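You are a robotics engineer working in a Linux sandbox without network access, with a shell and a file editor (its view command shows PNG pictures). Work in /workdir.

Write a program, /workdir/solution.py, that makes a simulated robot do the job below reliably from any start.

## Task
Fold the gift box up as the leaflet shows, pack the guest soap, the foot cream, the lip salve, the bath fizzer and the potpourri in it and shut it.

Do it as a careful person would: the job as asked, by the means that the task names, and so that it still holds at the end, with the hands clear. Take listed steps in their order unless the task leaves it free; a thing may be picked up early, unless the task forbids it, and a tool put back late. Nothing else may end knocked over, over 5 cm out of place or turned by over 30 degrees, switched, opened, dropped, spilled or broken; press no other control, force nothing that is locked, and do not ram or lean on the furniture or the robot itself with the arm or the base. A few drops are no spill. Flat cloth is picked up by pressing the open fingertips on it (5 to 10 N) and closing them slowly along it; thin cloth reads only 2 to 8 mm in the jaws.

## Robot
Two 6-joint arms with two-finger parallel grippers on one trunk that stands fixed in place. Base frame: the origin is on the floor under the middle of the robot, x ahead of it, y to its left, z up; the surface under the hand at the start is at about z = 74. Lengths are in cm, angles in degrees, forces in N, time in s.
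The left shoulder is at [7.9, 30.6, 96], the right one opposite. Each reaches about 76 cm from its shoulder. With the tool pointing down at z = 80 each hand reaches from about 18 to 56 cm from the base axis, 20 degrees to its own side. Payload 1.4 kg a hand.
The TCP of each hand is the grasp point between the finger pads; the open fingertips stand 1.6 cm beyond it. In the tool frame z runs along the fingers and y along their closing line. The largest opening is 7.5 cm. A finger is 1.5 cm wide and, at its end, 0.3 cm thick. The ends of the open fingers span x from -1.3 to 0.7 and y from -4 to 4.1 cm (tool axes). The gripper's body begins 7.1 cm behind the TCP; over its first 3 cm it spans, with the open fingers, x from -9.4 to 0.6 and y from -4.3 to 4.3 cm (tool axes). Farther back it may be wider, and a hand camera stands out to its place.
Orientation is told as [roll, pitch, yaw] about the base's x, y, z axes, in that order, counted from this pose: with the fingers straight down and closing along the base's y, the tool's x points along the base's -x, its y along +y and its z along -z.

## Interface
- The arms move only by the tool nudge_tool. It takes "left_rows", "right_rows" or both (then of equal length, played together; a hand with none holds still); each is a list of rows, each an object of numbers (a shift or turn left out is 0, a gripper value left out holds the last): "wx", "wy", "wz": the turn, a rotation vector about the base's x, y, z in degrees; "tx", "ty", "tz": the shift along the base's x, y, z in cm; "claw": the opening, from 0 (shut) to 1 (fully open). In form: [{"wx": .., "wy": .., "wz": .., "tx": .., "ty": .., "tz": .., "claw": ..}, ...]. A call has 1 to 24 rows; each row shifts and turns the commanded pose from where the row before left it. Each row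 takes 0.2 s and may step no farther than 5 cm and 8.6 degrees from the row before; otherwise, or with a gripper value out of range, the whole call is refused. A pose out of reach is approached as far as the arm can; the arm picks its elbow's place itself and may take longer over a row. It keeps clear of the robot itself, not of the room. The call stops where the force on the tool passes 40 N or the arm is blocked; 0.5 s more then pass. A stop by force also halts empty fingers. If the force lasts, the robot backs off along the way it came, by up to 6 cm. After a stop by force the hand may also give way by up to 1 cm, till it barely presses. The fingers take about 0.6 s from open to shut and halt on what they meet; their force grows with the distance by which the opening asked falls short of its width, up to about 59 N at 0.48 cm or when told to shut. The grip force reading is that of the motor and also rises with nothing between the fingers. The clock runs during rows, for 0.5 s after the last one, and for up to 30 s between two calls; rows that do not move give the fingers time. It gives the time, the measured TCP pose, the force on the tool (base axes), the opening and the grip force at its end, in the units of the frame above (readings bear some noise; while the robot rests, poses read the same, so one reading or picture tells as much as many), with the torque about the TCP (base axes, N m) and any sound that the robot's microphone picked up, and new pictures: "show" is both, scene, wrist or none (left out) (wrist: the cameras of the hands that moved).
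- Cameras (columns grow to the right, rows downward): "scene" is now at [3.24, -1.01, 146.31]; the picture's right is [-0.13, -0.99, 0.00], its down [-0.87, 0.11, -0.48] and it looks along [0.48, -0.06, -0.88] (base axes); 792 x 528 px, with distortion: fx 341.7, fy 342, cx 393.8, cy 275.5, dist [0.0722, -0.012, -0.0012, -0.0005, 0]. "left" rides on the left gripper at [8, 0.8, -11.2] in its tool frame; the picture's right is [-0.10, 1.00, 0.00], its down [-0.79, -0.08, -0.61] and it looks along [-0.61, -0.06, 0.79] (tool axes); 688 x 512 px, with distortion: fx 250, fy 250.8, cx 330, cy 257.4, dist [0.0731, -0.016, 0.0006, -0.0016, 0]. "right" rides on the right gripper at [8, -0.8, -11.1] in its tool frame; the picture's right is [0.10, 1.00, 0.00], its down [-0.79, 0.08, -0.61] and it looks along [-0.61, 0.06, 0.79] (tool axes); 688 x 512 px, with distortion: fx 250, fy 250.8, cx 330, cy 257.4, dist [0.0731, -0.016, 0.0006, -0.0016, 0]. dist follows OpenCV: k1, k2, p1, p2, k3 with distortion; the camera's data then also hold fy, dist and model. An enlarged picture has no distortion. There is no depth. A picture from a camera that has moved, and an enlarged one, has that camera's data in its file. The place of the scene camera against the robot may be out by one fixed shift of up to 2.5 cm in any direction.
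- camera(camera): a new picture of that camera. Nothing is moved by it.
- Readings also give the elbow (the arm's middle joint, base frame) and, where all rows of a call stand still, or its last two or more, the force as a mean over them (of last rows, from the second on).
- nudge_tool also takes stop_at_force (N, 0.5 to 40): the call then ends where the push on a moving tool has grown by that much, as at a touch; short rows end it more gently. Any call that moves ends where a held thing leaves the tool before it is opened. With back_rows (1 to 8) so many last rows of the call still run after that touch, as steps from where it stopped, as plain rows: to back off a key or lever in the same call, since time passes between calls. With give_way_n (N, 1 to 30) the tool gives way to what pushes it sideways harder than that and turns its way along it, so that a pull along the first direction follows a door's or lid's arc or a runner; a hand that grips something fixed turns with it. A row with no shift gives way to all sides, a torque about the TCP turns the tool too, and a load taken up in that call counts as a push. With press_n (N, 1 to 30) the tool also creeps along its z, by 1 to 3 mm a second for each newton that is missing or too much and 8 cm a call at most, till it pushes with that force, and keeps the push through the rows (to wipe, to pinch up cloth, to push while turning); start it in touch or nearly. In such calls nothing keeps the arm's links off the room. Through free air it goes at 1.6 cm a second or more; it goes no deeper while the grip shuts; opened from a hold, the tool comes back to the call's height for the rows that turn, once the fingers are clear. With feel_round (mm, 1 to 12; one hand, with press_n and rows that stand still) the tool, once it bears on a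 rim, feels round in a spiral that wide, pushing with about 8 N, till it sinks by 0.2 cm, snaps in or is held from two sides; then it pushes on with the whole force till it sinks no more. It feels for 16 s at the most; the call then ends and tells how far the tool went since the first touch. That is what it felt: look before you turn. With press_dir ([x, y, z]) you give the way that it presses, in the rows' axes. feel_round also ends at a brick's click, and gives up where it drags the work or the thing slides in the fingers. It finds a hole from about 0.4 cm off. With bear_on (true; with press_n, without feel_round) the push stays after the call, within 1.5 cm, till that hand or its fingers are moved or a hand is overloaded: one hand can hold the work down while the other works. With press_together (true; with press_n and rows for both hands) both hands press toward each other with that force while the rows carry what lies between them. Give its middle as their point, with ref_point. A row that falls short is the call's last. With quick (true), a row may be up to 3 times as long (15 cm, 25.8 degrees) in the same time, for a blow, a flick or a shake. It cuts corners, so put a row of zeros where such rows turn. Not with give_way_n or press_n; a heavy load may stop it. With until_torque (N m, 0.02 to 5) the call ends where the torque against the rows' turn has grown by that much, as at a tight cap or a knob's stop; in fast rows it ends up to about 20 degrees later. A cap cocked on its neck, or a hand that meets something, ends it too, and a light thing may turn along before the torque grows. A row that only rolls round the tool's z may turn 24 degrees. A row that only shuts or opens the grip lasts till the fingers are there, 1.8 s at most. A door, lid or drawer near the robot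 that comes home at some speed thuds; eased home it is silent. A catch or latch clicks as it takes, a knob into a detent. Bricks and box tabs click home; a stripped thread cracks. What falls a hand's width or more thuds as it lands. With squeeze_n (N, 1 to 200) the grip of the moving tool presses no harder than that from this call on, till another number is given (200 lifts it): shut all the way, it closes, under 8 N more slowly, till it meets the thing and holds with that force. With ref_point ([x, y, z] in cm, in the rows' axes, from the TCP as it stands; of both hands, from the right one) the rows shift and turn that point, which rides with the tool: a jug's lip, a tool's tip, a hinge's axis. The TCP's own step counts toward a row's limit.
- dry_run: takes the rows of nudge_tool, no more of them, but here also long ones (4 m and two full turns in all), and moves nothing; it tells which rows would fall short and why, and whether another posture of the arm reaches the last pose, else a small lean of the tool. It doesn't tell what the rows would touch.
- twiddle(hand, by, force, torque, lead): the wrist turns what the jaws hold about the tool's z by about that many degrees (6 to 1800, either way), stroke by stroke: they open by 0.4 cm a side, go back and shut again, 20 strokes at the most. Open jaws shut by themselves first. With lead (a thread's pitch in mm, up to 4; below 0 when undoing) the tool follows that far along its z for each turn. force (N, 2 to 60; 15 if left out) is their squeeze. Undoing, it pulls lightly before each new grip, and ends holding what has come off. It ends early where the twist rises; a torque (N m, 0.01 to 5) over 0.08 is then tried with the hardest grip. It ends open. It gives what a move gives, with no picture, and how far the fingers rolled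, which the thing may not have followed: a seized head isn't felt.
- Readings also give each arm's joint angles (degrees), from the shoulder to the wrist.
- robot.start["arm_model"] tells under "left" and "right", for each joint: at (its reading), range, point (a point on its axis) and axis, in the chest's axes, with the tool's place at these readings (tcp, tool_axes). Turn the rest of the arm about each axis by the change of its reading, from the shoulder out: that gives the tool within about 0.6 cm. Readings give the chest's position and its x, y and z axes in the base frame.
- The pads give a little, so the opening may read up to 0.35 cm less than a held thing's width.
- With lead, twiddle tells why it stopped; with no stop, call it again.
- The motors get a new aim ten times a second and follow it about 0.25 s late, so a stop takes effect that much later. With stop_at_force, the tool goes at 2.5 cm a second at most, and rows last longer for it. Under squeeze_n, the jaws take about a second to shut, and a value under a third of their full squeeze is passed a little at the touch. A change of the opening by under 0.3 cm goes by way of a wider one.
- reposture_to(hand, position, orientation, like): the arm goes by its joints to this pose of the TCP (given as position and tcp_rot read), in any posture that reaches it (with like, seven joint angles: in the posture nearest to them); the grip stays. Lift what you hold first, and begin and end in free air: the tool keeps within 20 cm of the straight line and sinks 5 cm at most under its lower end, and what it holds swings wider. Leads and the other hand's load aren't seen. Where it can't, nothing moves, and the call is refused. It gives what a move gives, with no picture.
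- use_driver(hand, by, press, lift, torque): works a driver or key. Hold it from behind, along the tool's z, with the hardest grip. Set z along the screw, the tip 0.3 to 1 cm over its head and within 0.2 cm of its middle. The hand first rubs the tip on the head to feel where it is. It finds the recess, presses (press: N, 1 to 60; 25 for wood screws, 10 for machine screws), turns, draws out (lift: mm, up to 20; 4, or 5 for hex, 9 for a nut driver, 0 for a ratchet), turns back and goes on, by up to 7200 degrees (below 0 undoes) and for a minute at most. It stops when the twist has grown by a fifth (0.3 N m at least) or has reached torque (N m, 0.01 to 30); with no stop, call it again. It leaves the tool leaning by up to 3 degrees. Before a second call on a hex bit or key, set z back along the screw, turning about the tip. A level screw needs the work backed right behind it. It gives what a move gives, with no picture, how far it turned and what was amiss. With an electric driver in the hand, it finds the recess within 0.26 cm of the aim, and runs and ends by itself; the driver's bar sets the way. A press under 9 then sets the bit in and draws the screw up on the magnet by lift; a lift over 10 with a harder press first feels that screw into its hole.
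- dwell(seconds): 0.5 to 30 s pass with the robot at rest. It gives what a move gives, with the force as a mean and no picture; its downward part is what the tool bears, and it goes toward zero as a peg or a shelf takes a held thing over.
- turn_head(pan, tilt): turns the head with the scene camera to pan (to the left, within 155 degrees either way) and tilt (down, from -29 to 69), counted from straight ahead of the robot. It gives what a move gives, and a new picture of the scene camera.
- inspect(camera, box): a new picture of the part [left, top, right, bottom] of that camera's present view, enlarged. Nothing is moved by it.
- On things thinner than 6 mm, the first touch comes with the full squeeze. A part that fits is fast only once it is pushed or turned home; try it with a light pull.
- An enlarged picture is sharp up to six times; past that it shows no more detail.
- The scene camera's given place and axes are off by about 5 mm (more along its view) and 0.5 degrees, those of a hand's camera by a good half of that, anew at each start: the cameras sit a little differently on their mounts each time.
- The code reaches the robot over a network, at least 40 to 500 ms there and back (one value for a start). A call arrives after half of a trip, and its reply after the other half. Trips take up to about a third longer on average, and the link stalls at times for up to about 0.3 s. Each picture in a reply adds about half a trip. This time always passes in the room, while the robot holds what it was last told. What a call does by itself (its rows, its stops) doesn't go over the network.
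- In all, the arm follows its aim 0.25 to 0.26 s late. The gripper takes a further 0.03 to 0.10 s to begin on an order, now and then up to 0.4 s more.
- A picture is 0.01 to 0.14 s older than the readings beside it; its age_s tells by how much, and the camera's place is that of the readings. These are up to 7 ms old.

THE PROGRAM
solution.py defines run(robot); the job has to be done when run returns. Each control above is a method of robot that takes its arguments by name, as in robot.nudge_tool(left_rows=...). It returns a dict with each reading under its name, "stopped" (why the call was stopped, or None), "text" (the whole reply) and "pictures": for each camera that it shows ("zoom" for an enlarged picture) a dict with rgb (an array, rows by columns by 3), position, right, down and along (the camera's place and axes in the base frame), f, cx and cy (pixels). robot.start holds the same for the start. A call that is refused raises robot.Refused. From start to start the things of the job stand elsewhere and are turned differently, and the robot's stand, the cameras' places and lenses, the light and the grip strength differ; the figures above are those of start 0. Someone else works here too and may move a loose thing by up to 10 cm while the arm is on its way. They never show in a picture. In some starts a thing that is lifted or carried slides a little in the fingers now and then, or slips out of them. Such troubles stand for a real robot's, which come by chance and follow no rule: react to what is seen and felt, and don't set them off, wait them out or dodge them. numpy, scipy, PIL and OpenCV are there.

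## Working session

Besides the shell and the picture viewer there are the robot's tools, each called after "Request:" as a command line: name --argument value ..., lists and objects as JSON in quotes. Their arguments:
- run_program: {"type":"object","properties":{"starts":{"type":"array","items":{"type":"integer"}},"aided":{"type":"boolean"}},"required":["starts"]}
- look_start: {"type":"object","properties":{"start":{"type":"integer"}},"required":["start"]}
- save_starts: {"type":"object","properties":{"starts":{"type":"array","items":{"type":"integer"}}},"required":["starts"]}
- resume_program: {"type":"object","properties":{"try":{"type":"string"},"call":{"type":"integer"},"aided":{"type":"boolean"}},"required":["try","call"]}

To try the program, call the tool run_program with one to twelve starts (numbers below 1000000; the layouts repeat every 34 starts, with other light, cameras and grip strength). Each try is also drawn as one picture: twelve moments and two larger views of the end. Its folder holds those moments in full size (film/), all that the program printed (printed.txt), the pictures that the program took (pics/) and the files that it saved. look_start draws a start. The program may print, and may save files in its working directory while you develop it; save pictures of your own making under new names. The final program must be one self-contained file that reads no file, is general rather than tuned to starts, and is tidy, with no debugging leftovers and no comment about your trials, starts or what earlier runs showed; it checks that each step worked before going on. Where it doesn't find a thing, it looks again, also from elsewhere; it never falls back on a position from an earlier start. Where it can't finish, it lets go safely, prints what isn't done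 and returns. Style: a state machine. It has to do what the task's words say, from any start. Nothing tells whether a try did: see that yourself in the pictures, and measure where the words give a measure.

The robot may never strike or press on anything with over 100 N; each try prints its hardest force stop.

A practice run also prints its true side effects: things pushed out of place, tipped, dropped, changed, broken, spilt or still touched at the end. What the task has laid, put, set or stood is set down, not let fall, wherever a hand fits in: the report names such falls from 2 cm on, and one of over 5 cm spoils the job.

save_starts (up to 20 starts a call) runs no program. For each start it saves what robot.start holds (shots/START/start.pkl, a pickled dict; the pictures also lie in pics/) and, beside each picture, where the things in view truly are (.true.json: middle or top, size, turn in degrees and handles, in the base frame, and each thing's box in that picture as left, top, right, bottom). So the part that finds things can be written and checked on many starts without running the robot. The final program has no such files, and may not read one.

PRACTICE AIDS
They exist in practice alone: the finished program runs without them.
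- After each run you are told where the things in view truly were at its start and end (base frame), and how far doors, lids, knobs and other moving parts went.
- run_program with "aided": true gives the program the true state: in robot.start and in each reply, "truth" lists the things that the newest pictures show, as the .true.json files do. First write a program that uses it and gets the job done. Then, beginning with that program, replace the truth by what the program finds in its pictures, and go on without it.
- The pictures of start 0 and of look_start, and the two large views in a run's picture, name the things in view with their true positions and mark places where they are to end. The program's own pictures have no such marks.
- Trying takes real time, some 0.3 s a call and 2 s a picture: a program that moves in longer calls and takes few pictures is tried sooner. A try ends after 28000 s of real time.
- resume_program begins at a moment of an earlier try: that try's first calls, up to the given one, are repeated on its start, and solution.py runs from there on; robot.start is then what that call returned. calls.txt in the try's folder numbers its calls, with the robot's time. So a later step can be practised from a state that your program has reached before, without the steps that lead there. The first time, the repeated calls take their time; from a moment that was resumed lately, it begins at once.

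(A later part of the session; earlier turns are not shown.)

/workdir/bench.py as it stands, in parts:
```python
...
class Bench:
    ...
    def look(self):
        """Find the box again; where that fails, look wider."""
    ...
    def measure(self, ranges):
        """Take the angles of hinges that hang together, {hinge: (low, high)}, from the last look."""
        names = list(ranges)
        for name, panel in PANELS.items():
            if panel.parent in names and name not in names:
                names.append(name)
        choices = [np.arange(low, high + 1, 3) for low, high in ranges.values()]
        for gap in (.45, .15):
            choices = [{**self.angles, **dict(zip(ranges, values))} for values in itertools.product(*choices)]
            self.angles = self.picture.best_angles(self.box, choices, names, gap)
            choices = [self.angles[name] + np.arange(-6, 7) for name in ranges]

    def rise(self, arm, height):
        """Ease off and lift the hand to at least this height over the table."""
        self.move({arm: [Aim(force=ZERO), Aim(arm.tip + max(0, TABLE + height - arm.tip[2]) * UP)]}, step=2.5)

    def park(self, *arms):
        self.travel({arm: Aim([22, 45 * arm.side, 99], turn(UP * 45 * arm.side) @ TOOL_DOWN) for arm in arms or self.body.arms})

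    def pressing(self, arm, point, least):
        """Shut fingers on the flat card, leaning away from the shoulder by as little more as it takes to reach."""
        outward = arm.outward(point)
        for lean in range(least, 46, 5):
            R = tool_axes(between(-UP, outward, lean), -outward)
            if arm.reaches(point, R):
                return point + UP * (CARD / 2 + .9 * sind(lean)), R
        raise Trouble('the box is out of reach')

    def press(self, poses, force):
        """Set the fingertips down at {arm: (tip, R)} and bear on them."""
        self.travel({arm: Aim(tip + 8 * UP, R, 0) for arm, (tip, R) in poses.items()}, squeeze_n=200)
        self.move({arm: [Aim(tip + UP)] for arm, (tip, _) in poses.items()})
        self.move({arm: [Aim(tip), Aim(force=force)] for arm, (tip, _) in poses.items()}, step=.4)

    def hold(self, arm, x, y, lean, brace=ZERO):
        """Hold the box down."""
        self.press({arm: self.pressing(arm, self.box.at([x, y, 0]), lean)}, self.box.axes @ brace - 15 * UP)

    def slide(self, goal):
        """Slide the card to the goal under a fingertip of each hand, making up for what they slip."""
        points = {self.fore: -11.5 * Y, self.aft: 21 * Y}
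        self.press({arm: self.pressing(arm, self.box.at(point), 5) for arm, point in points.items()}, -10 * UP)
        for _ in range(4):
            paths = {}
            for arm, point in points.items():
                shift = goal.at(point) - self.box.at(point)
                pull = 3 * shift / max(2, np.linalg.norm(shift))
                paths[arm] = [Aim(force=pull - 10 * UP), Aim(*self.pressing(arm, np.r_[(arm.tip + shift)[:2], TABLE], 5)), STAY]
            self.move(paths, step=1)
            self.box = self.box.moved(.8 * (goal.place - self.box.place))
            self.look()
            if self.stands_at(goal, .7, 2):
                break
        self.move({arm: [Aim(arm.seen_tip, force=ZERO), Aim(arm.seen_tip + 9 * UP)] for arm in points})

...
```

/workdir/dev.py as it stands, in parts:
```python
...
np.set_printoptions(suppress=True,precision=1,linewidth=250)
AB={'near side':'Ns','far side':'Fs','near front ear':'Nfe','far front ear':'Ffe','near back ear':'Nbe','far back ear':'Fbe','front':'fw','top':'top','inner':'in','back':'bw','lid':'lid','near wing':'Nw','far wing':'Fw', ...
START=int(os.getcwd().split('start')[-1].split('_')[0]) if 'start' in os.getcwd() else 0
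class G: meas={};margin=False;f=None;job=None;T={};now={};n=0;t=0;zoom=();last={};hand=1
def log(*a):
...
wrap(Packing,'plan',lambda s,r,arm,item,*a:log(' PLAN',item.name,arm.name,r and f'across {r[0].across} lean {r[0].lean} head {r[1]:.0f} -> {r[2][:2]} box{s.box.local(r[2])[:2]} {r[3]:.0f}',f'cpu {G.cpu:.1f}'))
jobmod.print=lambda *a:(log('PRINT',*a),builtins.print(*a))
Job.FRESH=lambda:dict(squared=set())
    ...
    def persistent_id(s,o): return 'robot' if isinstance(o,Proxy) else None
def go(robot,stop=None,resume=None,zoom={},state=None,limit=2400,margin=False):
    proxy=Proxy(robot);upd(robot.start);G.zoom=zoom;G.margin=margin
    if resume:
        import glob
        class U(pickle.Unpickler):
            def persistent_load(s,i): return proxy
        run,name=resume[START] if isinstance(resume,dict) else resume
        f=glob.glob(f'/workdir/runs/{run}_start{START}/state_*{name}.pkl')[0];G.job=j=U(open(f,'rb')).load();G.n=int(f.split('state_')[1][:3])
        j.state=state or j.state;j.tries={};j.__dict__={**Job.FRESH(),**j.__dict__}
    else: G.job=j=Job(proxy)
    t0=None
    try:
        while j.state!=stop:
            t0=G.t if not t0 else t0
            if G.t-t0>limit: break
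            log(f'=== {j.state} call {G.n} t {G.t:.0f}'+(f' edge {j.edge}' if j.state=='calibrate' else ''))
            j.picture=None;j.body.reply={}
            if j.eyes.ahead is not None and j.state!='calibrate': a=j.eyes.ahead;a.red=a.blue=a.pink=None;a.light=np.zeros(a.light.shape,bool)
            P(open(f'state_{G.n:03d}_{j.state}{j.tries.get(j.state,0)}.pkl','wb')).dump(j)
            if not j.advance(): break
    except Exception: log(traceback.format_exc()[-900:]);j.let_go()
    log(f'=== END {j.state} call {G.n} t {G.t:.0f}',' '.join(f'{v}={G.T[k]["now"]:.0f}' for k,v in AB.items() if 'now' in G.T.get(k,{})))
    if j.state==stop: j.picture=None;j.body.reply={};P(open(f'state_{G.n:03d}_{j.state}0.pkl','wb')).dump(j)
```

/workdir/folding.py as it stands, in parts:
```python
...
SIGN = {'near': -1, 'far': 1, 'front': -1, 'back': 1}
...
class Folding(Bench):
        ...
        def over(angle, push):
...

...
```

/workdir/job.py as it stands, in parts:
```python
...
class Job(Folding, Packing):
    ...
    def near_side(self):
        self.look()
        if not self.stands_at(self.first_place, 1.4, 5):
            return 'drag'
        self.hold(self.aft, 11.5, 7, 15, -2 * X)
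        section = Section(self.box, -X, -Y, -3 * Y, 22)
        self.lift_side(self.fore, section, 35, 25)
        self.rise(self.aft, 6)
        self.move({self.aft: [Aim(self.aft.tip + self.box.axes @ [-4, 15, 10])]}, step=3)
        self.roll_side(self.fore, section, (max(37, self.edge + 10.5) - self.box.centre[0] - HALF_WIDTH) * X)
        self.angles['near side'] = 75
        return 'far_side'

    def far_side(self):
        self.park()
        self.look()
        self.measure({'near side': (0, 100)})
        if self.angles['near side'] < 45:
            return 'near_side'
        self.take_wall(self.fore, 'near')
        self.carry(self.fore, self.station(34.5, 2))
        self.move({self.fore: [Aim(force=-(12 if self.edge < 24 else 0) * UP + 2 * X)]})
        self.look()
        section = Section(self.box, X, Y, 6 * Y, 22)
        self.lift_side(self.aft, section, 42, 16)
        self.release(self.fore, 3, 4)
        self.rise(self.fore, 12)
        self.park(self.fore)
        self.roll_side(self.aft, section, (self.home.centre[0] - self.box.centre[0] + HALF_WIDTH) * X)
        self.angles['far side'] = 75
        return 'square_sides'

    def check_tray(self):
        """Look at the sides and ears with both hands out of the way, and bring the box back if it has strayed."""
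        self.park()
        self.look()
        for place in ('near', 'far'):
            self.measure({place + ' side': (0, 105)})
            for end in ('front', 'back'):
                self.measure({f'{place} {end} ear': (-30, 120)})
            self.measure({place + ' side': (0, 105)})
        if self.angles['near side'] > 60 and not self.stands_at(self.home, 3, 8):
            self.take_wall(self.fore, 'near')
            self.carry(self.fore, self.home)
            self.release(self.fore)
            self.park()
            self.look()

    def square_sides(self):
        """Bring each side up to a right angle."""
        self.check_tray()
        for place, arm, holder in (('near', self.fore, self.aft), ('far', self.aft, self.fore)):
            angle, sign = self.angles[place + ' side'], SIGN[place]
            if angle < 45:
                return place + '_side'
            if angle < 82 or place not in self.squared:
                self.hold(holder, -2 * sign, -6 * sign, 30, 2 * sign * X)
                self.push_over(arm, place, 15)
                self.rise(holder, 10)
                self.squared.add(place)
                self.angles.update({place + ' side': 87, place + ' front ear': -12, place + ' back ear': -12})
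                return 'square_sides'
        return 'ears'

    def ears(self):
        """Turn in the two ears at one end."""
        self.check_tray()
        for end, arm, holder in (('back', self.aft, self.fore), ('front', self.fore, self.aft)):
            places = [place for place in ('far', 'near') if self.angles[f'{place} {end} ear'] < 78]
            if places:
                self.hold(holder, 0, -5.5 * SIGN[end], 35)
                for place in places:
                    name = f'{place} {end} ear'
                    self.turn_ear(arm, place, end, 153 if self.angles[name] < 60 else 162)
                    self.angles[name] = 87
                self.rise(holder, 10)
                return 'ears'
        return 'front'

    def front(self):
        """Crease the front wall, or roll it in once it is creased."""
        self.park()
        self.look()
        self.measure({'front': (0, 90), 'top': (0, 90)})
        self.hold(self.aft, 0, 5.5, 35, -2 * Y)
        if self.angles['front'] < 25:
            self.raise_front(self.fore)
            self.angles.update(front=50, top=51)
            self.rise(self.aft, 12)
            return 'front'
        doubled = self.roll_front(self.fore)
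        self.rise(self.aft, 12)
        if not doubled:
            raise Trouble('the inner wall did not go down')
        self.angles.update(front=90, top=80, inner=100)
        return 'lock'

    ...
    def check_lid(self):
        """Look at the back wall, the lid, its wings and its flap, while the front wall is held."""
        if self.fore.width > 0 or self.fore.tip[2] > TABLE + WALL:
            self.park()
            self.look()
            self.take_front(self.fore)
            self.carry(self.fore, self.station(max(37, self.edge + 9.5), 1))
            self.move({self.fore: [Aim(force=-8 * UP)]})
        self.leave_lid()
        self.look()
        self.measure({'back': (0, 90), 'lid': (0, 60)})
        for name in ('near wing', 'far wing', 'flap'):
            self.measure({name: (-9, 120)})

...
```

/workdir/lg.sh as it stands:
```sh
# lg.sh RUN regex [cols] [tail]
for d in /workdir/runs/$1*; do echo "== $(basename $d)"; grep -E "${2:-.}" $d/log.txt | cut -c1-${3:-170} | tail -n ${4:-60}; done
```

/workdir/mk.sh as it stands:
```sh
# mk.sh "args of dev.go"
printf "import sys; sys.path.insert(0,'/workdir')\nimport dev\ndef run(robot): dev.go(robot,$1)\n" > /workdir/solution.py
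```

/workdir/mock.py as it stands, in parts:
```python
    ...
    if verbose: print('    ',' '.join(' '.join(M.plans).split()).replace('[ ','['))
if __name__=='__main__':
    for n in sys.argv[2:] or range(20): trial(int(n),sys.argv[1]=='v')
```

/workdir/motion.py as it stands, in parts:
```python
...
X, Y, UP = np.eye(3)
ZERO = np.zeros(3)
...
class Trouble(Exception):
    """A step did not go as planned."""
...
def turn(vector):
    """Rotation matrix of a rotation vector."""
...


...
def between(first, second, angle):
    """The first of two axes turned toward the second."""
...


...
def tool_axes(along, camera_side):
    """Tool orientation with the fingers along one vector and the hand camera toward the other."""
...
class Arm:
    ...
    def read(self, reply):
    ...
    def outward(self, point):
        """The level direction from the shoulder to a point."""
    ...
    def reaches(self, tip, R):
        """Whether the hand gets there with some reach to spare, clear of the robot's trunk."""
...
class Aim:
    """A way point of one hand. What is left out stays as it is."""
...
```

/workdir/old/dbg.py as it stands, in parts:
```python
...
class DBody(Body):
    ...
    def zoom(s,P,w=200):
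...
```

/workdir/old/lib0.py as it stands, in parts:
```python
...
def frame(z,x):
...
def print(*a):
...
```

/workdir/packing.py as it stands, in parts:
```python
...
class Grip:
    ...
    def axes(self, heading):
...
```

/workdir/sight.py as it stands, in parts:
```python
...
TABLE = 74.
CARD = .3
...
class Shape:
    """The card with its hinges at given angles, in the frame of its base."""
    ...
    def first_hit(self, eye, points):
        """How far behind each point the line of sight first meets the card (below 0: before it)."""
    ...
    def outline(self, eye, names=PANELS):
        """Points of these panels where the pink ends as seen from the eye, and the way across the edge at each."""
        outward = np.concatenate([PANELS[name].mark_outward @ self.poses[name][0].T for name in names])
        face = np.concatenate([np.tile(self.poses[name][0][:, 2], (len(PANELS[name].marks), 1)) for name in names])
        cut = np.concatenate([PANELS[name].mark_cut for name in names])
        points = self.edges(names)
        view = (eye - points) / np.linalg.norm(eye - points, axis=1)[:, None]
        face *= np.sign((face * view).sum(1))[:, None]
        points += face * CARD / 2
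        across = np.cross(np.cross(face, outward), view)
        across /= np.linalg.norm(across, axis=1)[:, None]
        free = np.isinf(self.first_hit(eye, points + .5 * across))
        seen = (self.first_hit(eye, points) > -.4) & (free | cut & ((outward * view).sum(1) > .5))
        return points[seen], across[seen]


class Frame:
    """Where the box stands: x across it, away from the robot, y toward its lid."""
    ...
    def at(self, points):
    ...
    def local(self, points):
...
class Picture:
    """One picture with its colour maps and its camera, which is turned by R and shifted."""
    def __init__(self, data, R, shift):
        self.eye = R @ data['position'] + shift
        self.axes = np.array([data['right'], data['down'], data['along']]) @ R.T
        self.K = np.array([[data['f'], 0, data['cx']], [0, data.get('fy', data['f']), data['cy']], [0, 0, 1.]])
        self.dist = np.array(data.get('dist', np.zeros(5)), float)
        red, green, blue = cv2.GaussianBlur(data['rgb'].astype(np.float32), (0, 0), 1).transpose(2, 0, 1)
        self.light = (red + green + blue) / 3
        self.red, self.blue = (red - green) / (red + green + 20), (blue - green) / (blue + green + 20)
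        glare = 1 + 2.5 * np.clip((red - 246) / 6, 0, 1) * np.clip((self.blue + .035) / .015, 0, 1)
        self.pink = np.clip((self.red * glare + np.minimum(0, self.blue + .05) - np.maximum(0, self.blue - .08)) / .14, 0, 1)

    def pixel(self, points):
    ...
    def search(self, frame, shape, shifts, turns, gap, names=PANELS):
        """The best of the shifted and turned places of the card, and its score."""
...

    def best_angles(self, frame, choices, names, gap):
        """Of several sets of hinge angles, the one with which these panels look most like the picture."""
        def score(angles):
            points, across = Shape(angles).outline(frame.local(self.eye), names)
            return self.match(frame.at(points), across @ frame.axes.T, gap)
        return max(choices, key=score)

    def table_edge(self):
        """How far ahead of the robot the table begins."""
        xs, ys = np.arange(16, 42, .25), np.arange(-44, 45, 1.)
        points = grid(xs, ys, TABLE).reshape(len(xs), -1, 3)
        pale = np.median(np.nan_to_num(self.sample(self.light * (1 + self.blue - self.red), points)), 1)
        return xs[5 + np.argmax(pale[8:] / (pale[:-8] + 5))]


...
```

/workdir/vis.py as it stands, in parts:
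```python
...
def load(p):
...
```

```bash
cd /workdir
python3 - <<'E'
import re
s=open('sight.py').read()
old=s[s.index("    def best_angles("):s.index("    def table_edge(")]
new='''    def best_angles(self, frame, choices, slack):
        """Of several sets of hinge angles, the one with which the card looks most like the picture."""
        def score(angles):
            points, across = Shape(angles).outline(frame.local(self.eye))
            points, across = frame.at(points), across @ frame.axes.T
            contrast = self.contrast(points + np.linspace(-slack, slack, 5)[:, None, None] * across, across)
            return (np.clip(contrast.max(0), 0, .7) - .25).sum()
        return max(choices, key=score)

'''
s=s.replace(old,new);open('sight.py','w').write(s)
s=open('bench.py').read()
old=s[s.index("        names = list(ranges)\n"):s.index("    def rise(")]
new='''        choices = [np.arange(low, high + 1, 3) for low, high in ranges.values()]
        for slack in (.35, .08):
            choices = [{**self.angles, **dict(zip(ranges, values))} for values in itertools.product(*choices)]
            self.angles = self.picture.best_angles(self.box, choices, slack)
            choices = [self.angles[name] + np.arange(-6, 7) for name in ranges]

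'''
s=s.replace(old,new)
old=s[s.index("    def pressing("):s.index("    def press(self")]
new='''    def pressing(self, arm, point, camera, aside=0):
        """Shut fingers on the flat card, leaning aside from the other arm, and back as far as it takes to reach."""
        for lean in range(5, 46, 5):
            R = tool_axes(turn(-arm.side * aside * X) @ between(-UP, arm.outward(point), lean), camera)
            if arm.reaches(point, R):
                return point + UP * (CARD / 2 + .9 * abs(R[2, 0])), R
        raise Trouble('the box is out of reach')

'''
s=s.replace(old,new)
s=s.replace('''    def hold(self, arm, x, y, lean, brace=ZERO):
        """Hold the box down."""
        self.press({arm: self.pressing(arm, self.box.at([x, y, 0]), lean)}, self.box.axes @ brace - 15 * UP)''','''    def hold(self, arm, x, y, aside, force):
        """Hold the box down."""
        self.press({arm: self.pressing(arm, self.box.at([x, y, 0]), -X, aside)}, self.box.axes @ force)''')
s=s.replace('''        points = {self.fore: -11.5 * Y, self.aft: 21 * Y}
        self.press({arm: self.pressing(arm, self.box.at(point), 5) for arm, point in points.items()}, -10 * UP)''','''        def over(arm, point):
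            return self.pressing(arm, np.r_[point[:2], TABLE], 2 * arm.side * Y - X)

        points = {self.fore: -11.5 * Y, self.aft: 21 * Y}
        self.press({arm: over(arm, self.box.at(point)) for arm, point in points.items()}, -10 * UP)''')
s=s.replace("Aim(*self.pressing(arm, np.r_[(arm.tip + shift)[:2], TABLE], 5))","Aim(*over(arm, arm.tip + shift))")
open('bench.py','w').write(s)
s=open('job.py').read()
s=s.replace("self.hold(self.aft, 11.5, 7, 15, -2 * X)","self.hold(self.aft, 11.5, 7, 15, -2 * X - 15 * UP)")
s=s.replace("self.hold(holder, -2 * sign, -6 * sign, 30, 2 * sign * X)","self.hold(holder, -sign, -6 * sign, 25, 2 * sign * X - 15 * UP)")
s=s.replace("self.hold(holder, 0, -5.5 * SIGN[end], 35)","self.hold(holder, 0, -12 * SIGN[end], 20, -10 * UP)")
s=s.replace("self.hold(self.aft, 0, 5.5, 35, -2 * Y)","self.hold(self.aft, 0, 6.5, 25, -2 * Y - 15 * UP)")
s=s.replace('''    def check_tray(self):
        """Look at the sides and ears with both hands out of the way, and bring the box back if it has strayed."""
        self.park()
        self.look()
        for place in ('near', 'far'):
            self.measure({place + ' side': (0, 105)})
            for end in ('front', 'back'):
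                self.measure({f'{place} {end} ear': (-30, 120)})
            self.measure({place + ' side': (0, 105)})
''','''    def measure_sides(self):
        for place in 2 * ('near', 'far'):
            self.measure({place + ' side': (0, 105)})
            for end in ('front', 'back'):
                self.measure({f'{place} {end} ear': (-30, 120)})

    def check_tray(self):
        """Look at the sides and ears with both hands out of the way, and bring the box back if it has strayed."""
        self.park()
        self.look()
        self.measure_sides()
''')
open('job.py','w').write(s)
E
cat > tm.py <<'E'
# offline measure test: python3 tm.py RUNprefix
import sys,glob,re,json,pickle,time
from PIL import Image
from job import *
AB={'near side':'Ns','far side':'Fs','near front ear':'Nfe','far front ear':'Ffe','near back ear':'Nbe','far back ear':'Fbe','front':'fw','top':'top','inner':'in','back':'bw','lid':'lid','near wing':'Nw','far wing':'Fw','flap':'flap'};BA={v:k for k,v in AB.items()}
class U(pickle.Unpickler):
    def persistent_load(s,i): return None
def cases(prefix):
    for d in sorted(glob.glob(f'runs/{prefix}*')):
        pk=sorted(glob.glob(d+'/state_*.pkl'));calls=[int(l.split()[0]) for l in open(d+'/calls.txt') if 'inspect' in l];pics=sorted(glob.glob(d+'/pics/*zoom.png'),key=lambda f:int(f.split('/')[-1].split('_')[0]))
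        pics=dict(zip(calls[::-1],pics[::-1]));L=open(d+'/log.txt').read().split('\n')
        for a,b in zip(L,L[1:]):
            if b.startswith('MEAS') and 'LOOK' in a:
                n=int(a[1:a.index(']')]);j=U(open([p for p in pk if int(p.split('state_')[1][:3])<n][-1],'rb')).load()
                data=json.load(open(pics[n][:-3]+'json'));data['rgb']=np.array(Image.open(pics[n]).convert('RGB'));j.picture=Picture(data,*j.eyes.correction)
                j.box=Frame(*map(float,re.search(r'LOOK \[(.*?)\]',a)[1].split()),j.box.hand)
                yield pics[n],j,{BA[k]:float(t) for k,t in re.findall(r'(\w+):-?\d+/(-?\d+|nan)',b)}
if __name__=='__main__':
    for f,j,T in cases(sys.argv[1]):
        t=time.time()
        if 'far side' in T: j.measure_sides()
        else: continue
        print(f[5:],' '.join(f'{AB[k]}{v:.0f}{j.angles[k]-v:+.0f}' for k,v in T.items()),f'{time.time()-t:.1f}')
E
python3 tm.py 054 | awk 'NR%10<7'; python3 mock.py q 1 6 4
```

```text
054_start0/pics/178_zoom.png Ns76-2 Nfe-1+0 Nbe-0+2 Fs77+2 Ffe-1-1 Fbe-1-2 2.4
054_start0/pics/194_zoom.png Ns88-2 Nfe-15-1 Nbe-15+1 Fs77+3 Ffe-1-2 Fbe-1-2 2.4
054_start0/pics/210_zoom.png Ns88-2 Nfe-15-1 Nbe-15+1 Fs85+3 Ffe-7+0 Fbe-7-3 2.3
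054_start0/pics/212_zoom.png Ns88-2 Nfe-15-1 Nbe-15+1 Fs85+1 Ffe-7+0 Fbe-7+1 2.3
054_start0/pics/239_zoom.png Ns88-2 Nfe-15-2 Nbe-15-1 Fs75+1 Ffe-7+1 Fbe72+0 2.5
054_start0/pics/276_zoom.png Ns85+1 Nfe-15+1 Nbe73+0 Fs80+0 Ffe-7-4 Fbe86-1 2.4
054_start1/pics/187_zoom.png Ns78+0 Nfe-1+1 Nbe-0+0 Fs78-2 Ffe-1+1 Fbe-1+1 2.4
054_start1/pics/203_zoom.png Ns88+0 Nfe-16+0 Nbe-16+0 Fs78-2 Ffe-1+1 Fbe-1+1 2.5
054_start1/pics/219_zoom.png Ns88+0 Nfe-16-1 Nbe-16-1 Fs85+0 Ffe-7+1 Fbe-7+1 2.6
054_start1/pics/221_zoom.png Ns88+0 Nfe-16-2 Nbe-16-1 Fs85+0 Ffe-7+1 Fbe-7+0 2.5
054_start1/pics/257_zoom.png Ns88+0 Nfe-16-1 Nbe83-82 Fs85-1 Ffe-7+0 Fbe82+0 2.6
054_start1/pics/280_zoom.png Ns88+0 Nfe-16-1 Nbe83+0 Fs85-1 Ffe-7+1 Fbe82+0 2.5
054_start1/pics/302_zoom.png Ns88+0 Nfe-16-1 Nbe83+1 Fs85-1 Ffe-7+1 Fbe82+0 2.5
054_start4/pics/220_zoom.png Ns88-2 Nfe-15+0 Nbe-15+2 Fs76-1 Ffe-1+1 Fbe-1-1 2.4
054_start4/pics/236_zoom.png Ns88-2 Nfe-15+0 Nbe-15+1 Fs86+2 Ffe-11-1 Fbe-11-2 2.6
054_start4/pics/238_zoom.png Ns88-2 Nfe-15-1 Nbe-15+1 Fs86+2 Ffe-11-1 Fbe-11-2 2.7
054_start4/pics/278_zoom.png Ns80-1 Nfe-15+0 Nbe72+0 Fs85-1 Ffe-11-1 Fbe80+0 2.5
054_start4/pics/301_zoom.png Ns84-1 Nfe-15+0 Nbe69-1 Fs85-1 Ffe-11-1 Fbe80+0 2.5
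054_start4/pics/323_zoom.png Ns88-1 Nfe-15-1 Nbe72+0 Fs85-1 Ffe-11-1 Fbe80+0 2.9
054_start4/pics/345_zoom.png Ns88-2 Nfe-15-1 Nbe72+0 Fs85+0 Ffe-11-1 Fbe79+1 2.4
054_start6/pics/268_zoom.png Ns88-1 Nfe-17+0 Nbe-17+0 Fs86+1 Ffe-10-1 Fbe-10-2 2.5
054_start6/pics/270_zoom.png Ns88-1 Nfe-17-1 Nbe-17+0 Fs86+1 Ffe-10+1 Fbe-10-2 2.6
054_start6/pics/305_zoom.png Ns88-1 Nfe-17+0 Nbe76+0 Fs86-1 Ffe-10-2 Fbe78+0 2.7
054_start6/pics/328_zoom.png Ns88+0 Nfe-17-1 Nbe76+1 Fs86+0 Ffe-10-2 Fbe78+1 2.3
054_start6/pics/350_zoom.png Ns88+0 Nfe-17-1 Nbe76+1 Fs86+0 Ffe-10-2 Fbe78+1 2.4
054_start6/pics/372_zoom.png Ns88-1 Nfe-17+0 Nbe76+0 Fs85+0 Ffe-10-2 Fbe78+1 2.7
054_start6/pics/394_zoom.png Ns88+0 Nfe-17-1 Nbe76+0 Fs85+2 Ffe-10-2 Fbe78+1 2.4
054_start7/pics/215_zoom.png Ns88-1 Nfe-16+0 Nbe-16+1 Fs84+1 Ffe-1-1 Fbe-1+0 2.3
054_start7/pics/251_zoom.png Ns88+0 Nfe-16+0 Nbe82-80 Fs84+0 Ffe-1+1 Fbe85-1 2.4
054_start7/pics/274_zoom.png Ns88-1 Nfe-16+0 Nbe82-81 Fs84+0 Ffe-1+0 Fbe85-1 2.4
054_start7/pics/296_zoom.png Ns88+0 Nfe-16+0 Nbe82-80 Fs84-1 Ffe-1+0 Fbe85-1 2.7
054_start7/pics/318_zoom.png Ns88-21 Nfe-16+1 Nbe82-79 Fs84+0 Ffe-1+2 Fbe85-1 2.4
054_start7/pics/341_zoom.png Ns88-21 Nfe-16+1 Nbe82-80 Fs84+0 Ffe-1+2 Fbe85-1 2.4
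1 done t=626 {'turn_wing:218 deg': 18, 'turn_wing:220 deg': 9, 'turn_wing:222 deg': 4, 'leave_lid:264 deg': 11, 'grip:107 deg': 11, 'turn_flap:236 deg': 4, 'release:113 TRUNK': (18, 25)}
  gaps near_s.catchr:54=5.8body-cam far_si.catchl:54=5.7fore-j5 far_si.parkr:59=7.6body-body square.push_overr:102=5.4body-body square.risel:56=6.3cam-body square.parkl:59=7.7body-body square.push_overl:105=4.6body-body square.riser:56=4.3body-body ears.turn_earl:121=7.8cam-body ears.turn_earr:121=7.7cam-body front.raise_frontr:140=6.8body-body lid.raise_lidl:198=4.4cam-fore flap.turn_flapl:236=3.4j5-j5 shut.shut_lidl:261=8.5body-body
6 done t=658 {'roll_side:74 deg': 5, 'turn_wing:218 deg': 23, 'turn_wing:220 deg': 12, 'turn_wing:222 deg': 6, 'leave_lid:264 deg': 9, 'grip:107 deg': 16, 'turn_flap:236 deg': 4}
  gaps near_s.catchr:54=5.2body-cam far_si.catchl:54=5.7fore-j5 far_si.parkr:59=7.6body-body square.push_overr:105=5.4body-body square.risel:56=6.2cam-body square.parkl:59=7.8body-body square.push_overl:102=4.5body-body square.riser:56=4.3body-body ears.turn_earl:121=7.8cam-body ears.turn_earr:121=7.7cam-body front.raise_frontr:140=6.8body-body lid.raise_lidl:198=4.4cam-fore flap.turn_flapl:236=3.7j5-j5 shut.shut_lidl:261=8.5body-body
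4 done t=635 {'turn_wing:218 deg': 19, 'turn_wing:220 deg': 10, 'turn_wing:222 deg': 4, 'leave_lid:264 deg': 11, 'grip:107 deg': 11, 'turn_flap:236 deg': 4, 'release:113 TRUNK': (18, 26)}
  gaps near_s.catchr:54=5.5body-cam far_si.catchl:54=5.7fore-j5 far_si.parkr:59=7.6body-body square.push_overr:102=5.4body-body square.risel:56=6.3cam-body square.parkl:59=7.7body-body square.push_overl:105=4.6body-body square.riser:56=4.3body-body ears.turn_earl:121=7.8cam-body ears.turn_earr:121=7.7cam-body front.raise_frontr:140=6.8body-body lid.raise_lidl:198=4.4cam-fore flap.turn_flapl:236=3.4j5-j5 shut.shut_lidl:261=8.5body-body
```

```bash
cd /workdir && cat > /tmp/d.py <<'E'
import sys;sys.path.insert(0,'/workdir')
from tm import *
def draw(j,angles,base):
    p=j.picture;im=cv2.resize(base,None,fx=2,fy=2,interpolation=cv2.INTER_LINEAR)
    pts,ac=Shape(angles).outline(j.box.local(p.eye));pts,ac=j.box.at(pts),ac@j.box.axes.T
    c=p.contrast(pts+np.linspace(-.35,.35,5)[:,None,None]*ac,ac).max(0)
    for (u,v),k in zip(p.pixel(pts),c): cv2.circle(im,(int(2*u+.5),int(2*v+.5)),2,(0,255,0) if k>.5 else (0,200,255) if k>.25 else (0,0,255),-1)
    print((np.clip(c,0,.7)-.25).sum());u,v=2*p.pixel(j.box.at([0,6,3])).astype(int)
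    return im[max(0,v-300):v+300,max(0,u-250):u+250]
for f,j,T in cases('054_start7'):
    if '251' in f:
        g=cv2.cvtColor((j.picture.pink*255).astype('u1'),cv2.COLOR_GRAY2BGR)
        cv2.imwrite('pics/m.png',np.hstack([draw(j,T,cv2.imread(f)),draw(j,T,g),draw(j,{**T,'near back ear':2},g)]))
E
python3 /tmp/d.py
```

```text
127.02399
127.02399
127.90327
```

View /workdir/pics/m.png

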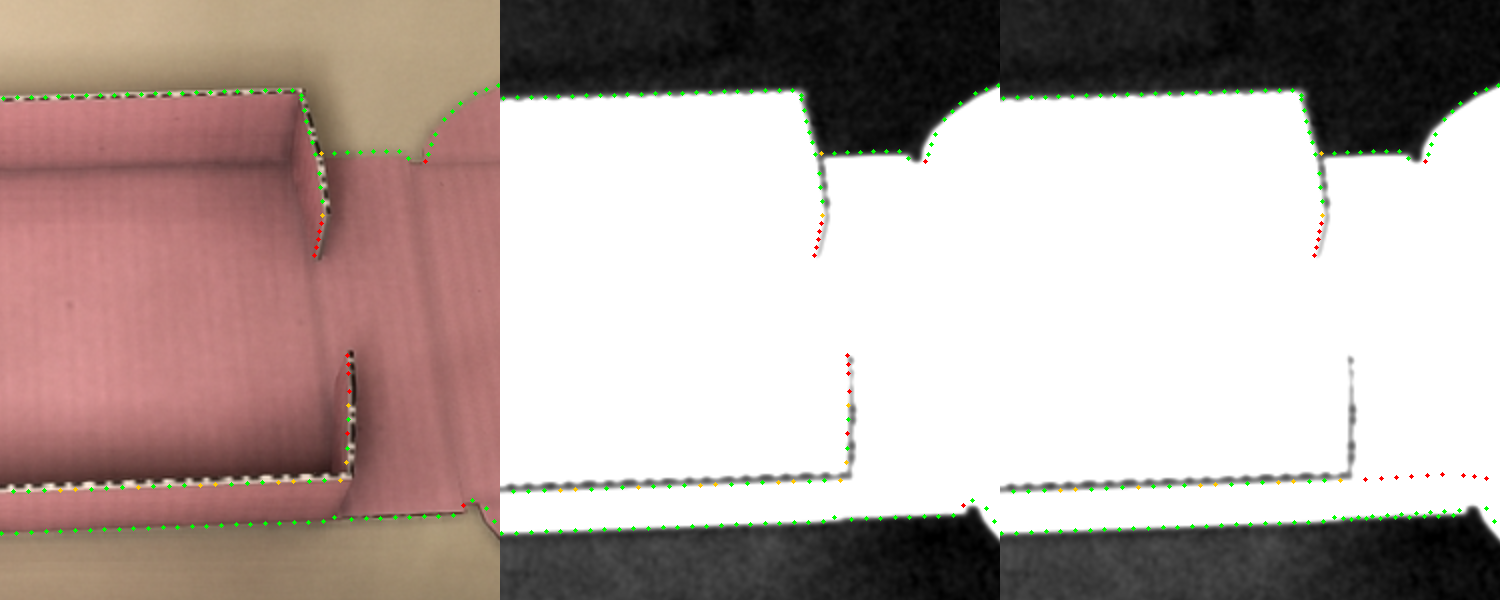

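```bash
cd /workdir && python3 - <<'E'
s=open('sight.py').read()
s=s.replace("""        self.pink = np.clip((self.red * glare + np.minimum(0, self.blue + .05) - np.maximum(0, self.blue - .08)) / .14, 0, 1)
""","""        pink = self.red * glare + np.minimum(0, self.blue + .05) - np.maximum(0, self.blue - .08)
        around = np.maximum(cv2.GaussianBlur(self.red, (0, 0), 4), .03)
        self.pink = np.clip(np.minimum(pink / .14, (self.red / around - .72) / .2), 0, 1)
""")
s=s.replace("return (np.clip(contrast.max(0), 0, .7) - .25).sum()","return (np.clip(contrast.max(0), 0, .7) - .4).sum()")
open('sight.py','w').write(s)
s=open('tm.py').read()
s=s.replace("        print(f[5:]","        if max(abs(j.angles[k]-v) for k,v in T.items())>=float(sys.argv[2]): print(f[5:]")
open('tm.py','w').write(s)
E
python3 /tmp/d.py; python3 tm.py 054 3
```

```text
140.62405
140.62405
138.10172
054_start0/pics/194_zoom.png Ns88-3 Nfe-15-1 Nbe-15+2 Fs77+2 Ffe-1-3 Fbe-1-2 2.4
054_start0/pics/210_zoom.png Ns88-3 Nfe-15-1 Nbe-15+2 Fs85+3 Ffe-7-1 Fbe-7-3 2.4
054_start0/pics/276_zoom.png Ns85-1 Nfe-15+1 Nbe73+0 Fs80+0 Ffe-7-4 Fbe86-1 2.5
054_start0/pics/299_zoom.png Ns85-1 Nfe-15+0 Nbe73-1 Fs80+1 Ffe-7-4 Fbe86-2 2.5
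054_start4/pics/220_zoom.png Ns88-3 Nfe-15+0 Nbe-15+3 Fs76-1 Ffe-1+1 Fbe-1-1 2.4
054_start4/pics/236_zoom.png Ns88-2 Nfe-15-1 Nbe-15+1 Fs86+3 Ffe-11-1 Fbe-11-2 2.5
054_start4/pics/345_zoom.png Ns88-3 Nfe-15-1 Nbe72-1 Fs85-1 Ffe-11+0 Fbe79+1 2.6
054_start4/pics/367_zoom.png Ns88-3 Nfe-15-1 Nbe72+0 Fs85-1 Ffe-11+2 Fbe79+1 2.5
054_start6/pics/236_zoom.png Ns74-2 Nfe-1+2 Nbe0+2 Fs75-1 Ffe-1-3 Fbe-1-2 2.4
054_start6/pics/252_zoom.png Ns88-1 Nfe-17-1 Nbe-17+0 Fs75+1 Ffe-1-3 Fbe-1-2 2.5
054_start6/pics/328_zoom.png Ns88-1 Nfe-17+0 Nbe76-1 Fs86-3 Ffe-10+1 Fbe78+0 2.5
054_start7/pics/181_zoom.png Ns77+1 Nfe-1+1 Nbe-0+0 Fs78-3 Ffe-1-1 Fbe-1+1 2.7
```

View /workdir/pics/m.png

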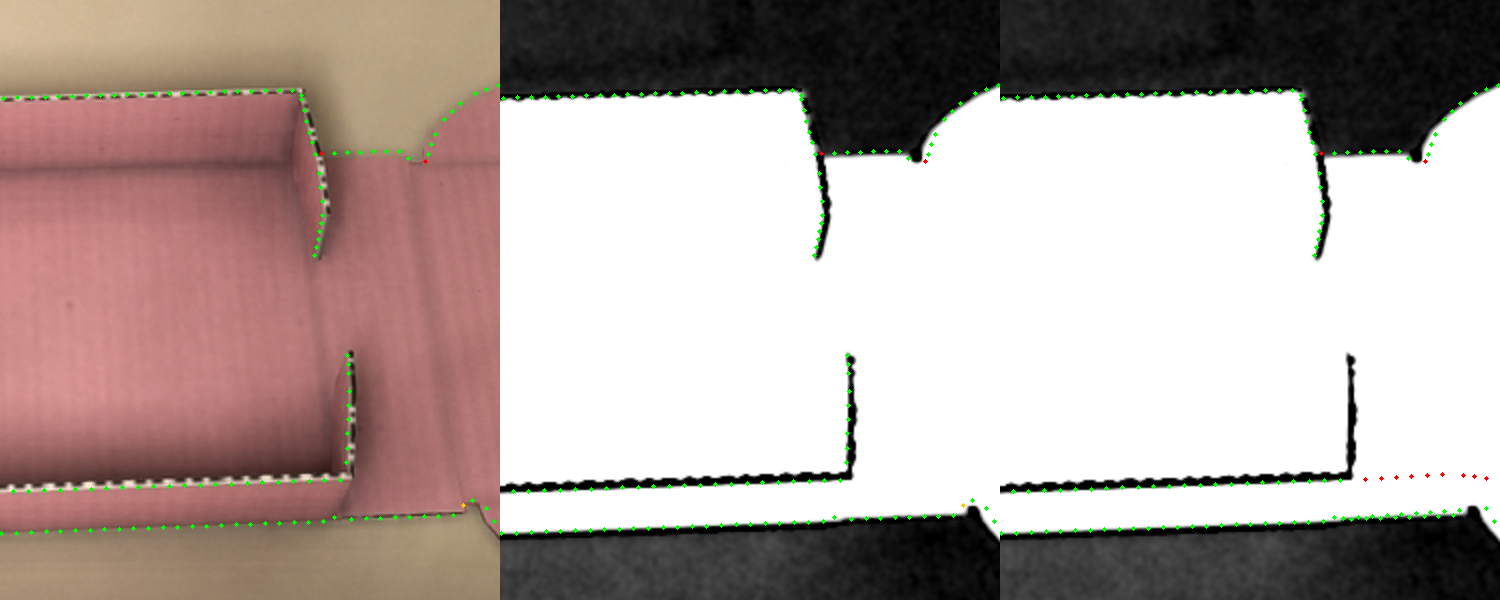

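```bash
cd /workdir && python3 - <<'E'
s=open('sight.py').read()
s=s.replace("return (np.clip(contrast.max(0), 0, .7) - .4).sum()","return (np.maximum(contrast.max(0), 0) - .45).sum()")
s=s.replace("free = np.isinf(self.first_hit(eye, points + .5 * across))","free = np.isinf([self.first_hit(eye, points + gap * across) for gap in (.25, .5)]).all(0)")
open('sight.py','w').write(s)
s=open('bench.py').read()
s=s.replace("for slack in (.35, .08):","for slack in (.35, .03):")
open('bench.py','w').write(s)
s=open('dev.py').read()
s=s.replace("jobmod.print=lambda *a:(log('PRINT',*a),builtins.print(*a))","jobmod.print=lambda *a:(log('PRINT',*a),builtins.print(*a),setattr(G,'troubles',G.troubles+1))")
s=s.replace("class G: ","class G: troubles=0;")
s=s.replace("margin=False):","margin=False,troubles=99):").replace("if G.t-t0>limit: break","if G.t-t0>limit or G.troubles>=troubles: break")
open('dev.py','w').write(s)
E
python3 /tmp/d.py; python3 tm.py 054 3; cat tp.py t.py | cut -c1-200; sh mk.sh "limit=1300,margin=True,troubles=3"
```

```text
139.72406
139.72406
136.30171
054_start0/pics/239_zoom.png Ns88-2 Nfe-15-1 Nbe-15+1 Fs75+3 Ffe-7-2 Fbe72+0 3.2
import pickle,time
from sight import *
np.set_printoptions(suppress=True,precision=1,linewidth=200)
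def pic(n):
    o=pickle.load(open(f'runs/047_start{n}/out.pkl','rb'));T={t['name']:t for t in o['scene']['truth']}
    b=T['gift box'];yaw=b['yaw'];hand=1
    if abs(yaw)>90: yaw+=180;hand=-1
    f=Frame(*b['centre'][:2],yaw,hand);p=Picture(o['zoom'],np.eye(3),ZERO)
    P,A=Shape({}).outline(f.local(p.eye));v,q=p.misfit(f.at(P),A@f.axes.T,f.centre,(2,1,.5,.3))
    R=turn(v[3:]);d=o['scene']['pictures']['scene'];return Picture(d,R,f.centre+v[:3]-R@f.centre),d['rgb'],T,f
from tp import *
ims=[]
for n in range(10):
    p,rgb,T,f=pic(n);print(n,p.table_edge(),end='; ')
    xs, ys = np.arange(95, 15, -.4), np.arange(75, -75, -.4)
    grid = np.stack(np.broadcast_arrays(xs[:, None], ys, TABLE), -1);uv=p.pixel(grid).astype('f4')
    im=cv2.remap(rgb,uv[...,0],uv[...,1],1);w=np.nan_to_num(p.sample(p.blue,grid));m=np.median(w[100:150,50:-50][w[100:150,50:-50]<-.05])
    im2=np.repeat(np.clip((w-m)*2500+60,0,255).astype('u1')[...,None],3,2)
    for k in range(20,95,10): im[int((95-k)/.4),::4]=0
    for k in range(-70,75,10): im[::4,int((75-k)/.4)]=0
    ims.append(np.hstack([im,im2]))
cv2.imwrite('pics/m.png',np.vstack([np.hstack(ims[i:i+2]) for i in range(0,10,2)])[...,::-1])
```

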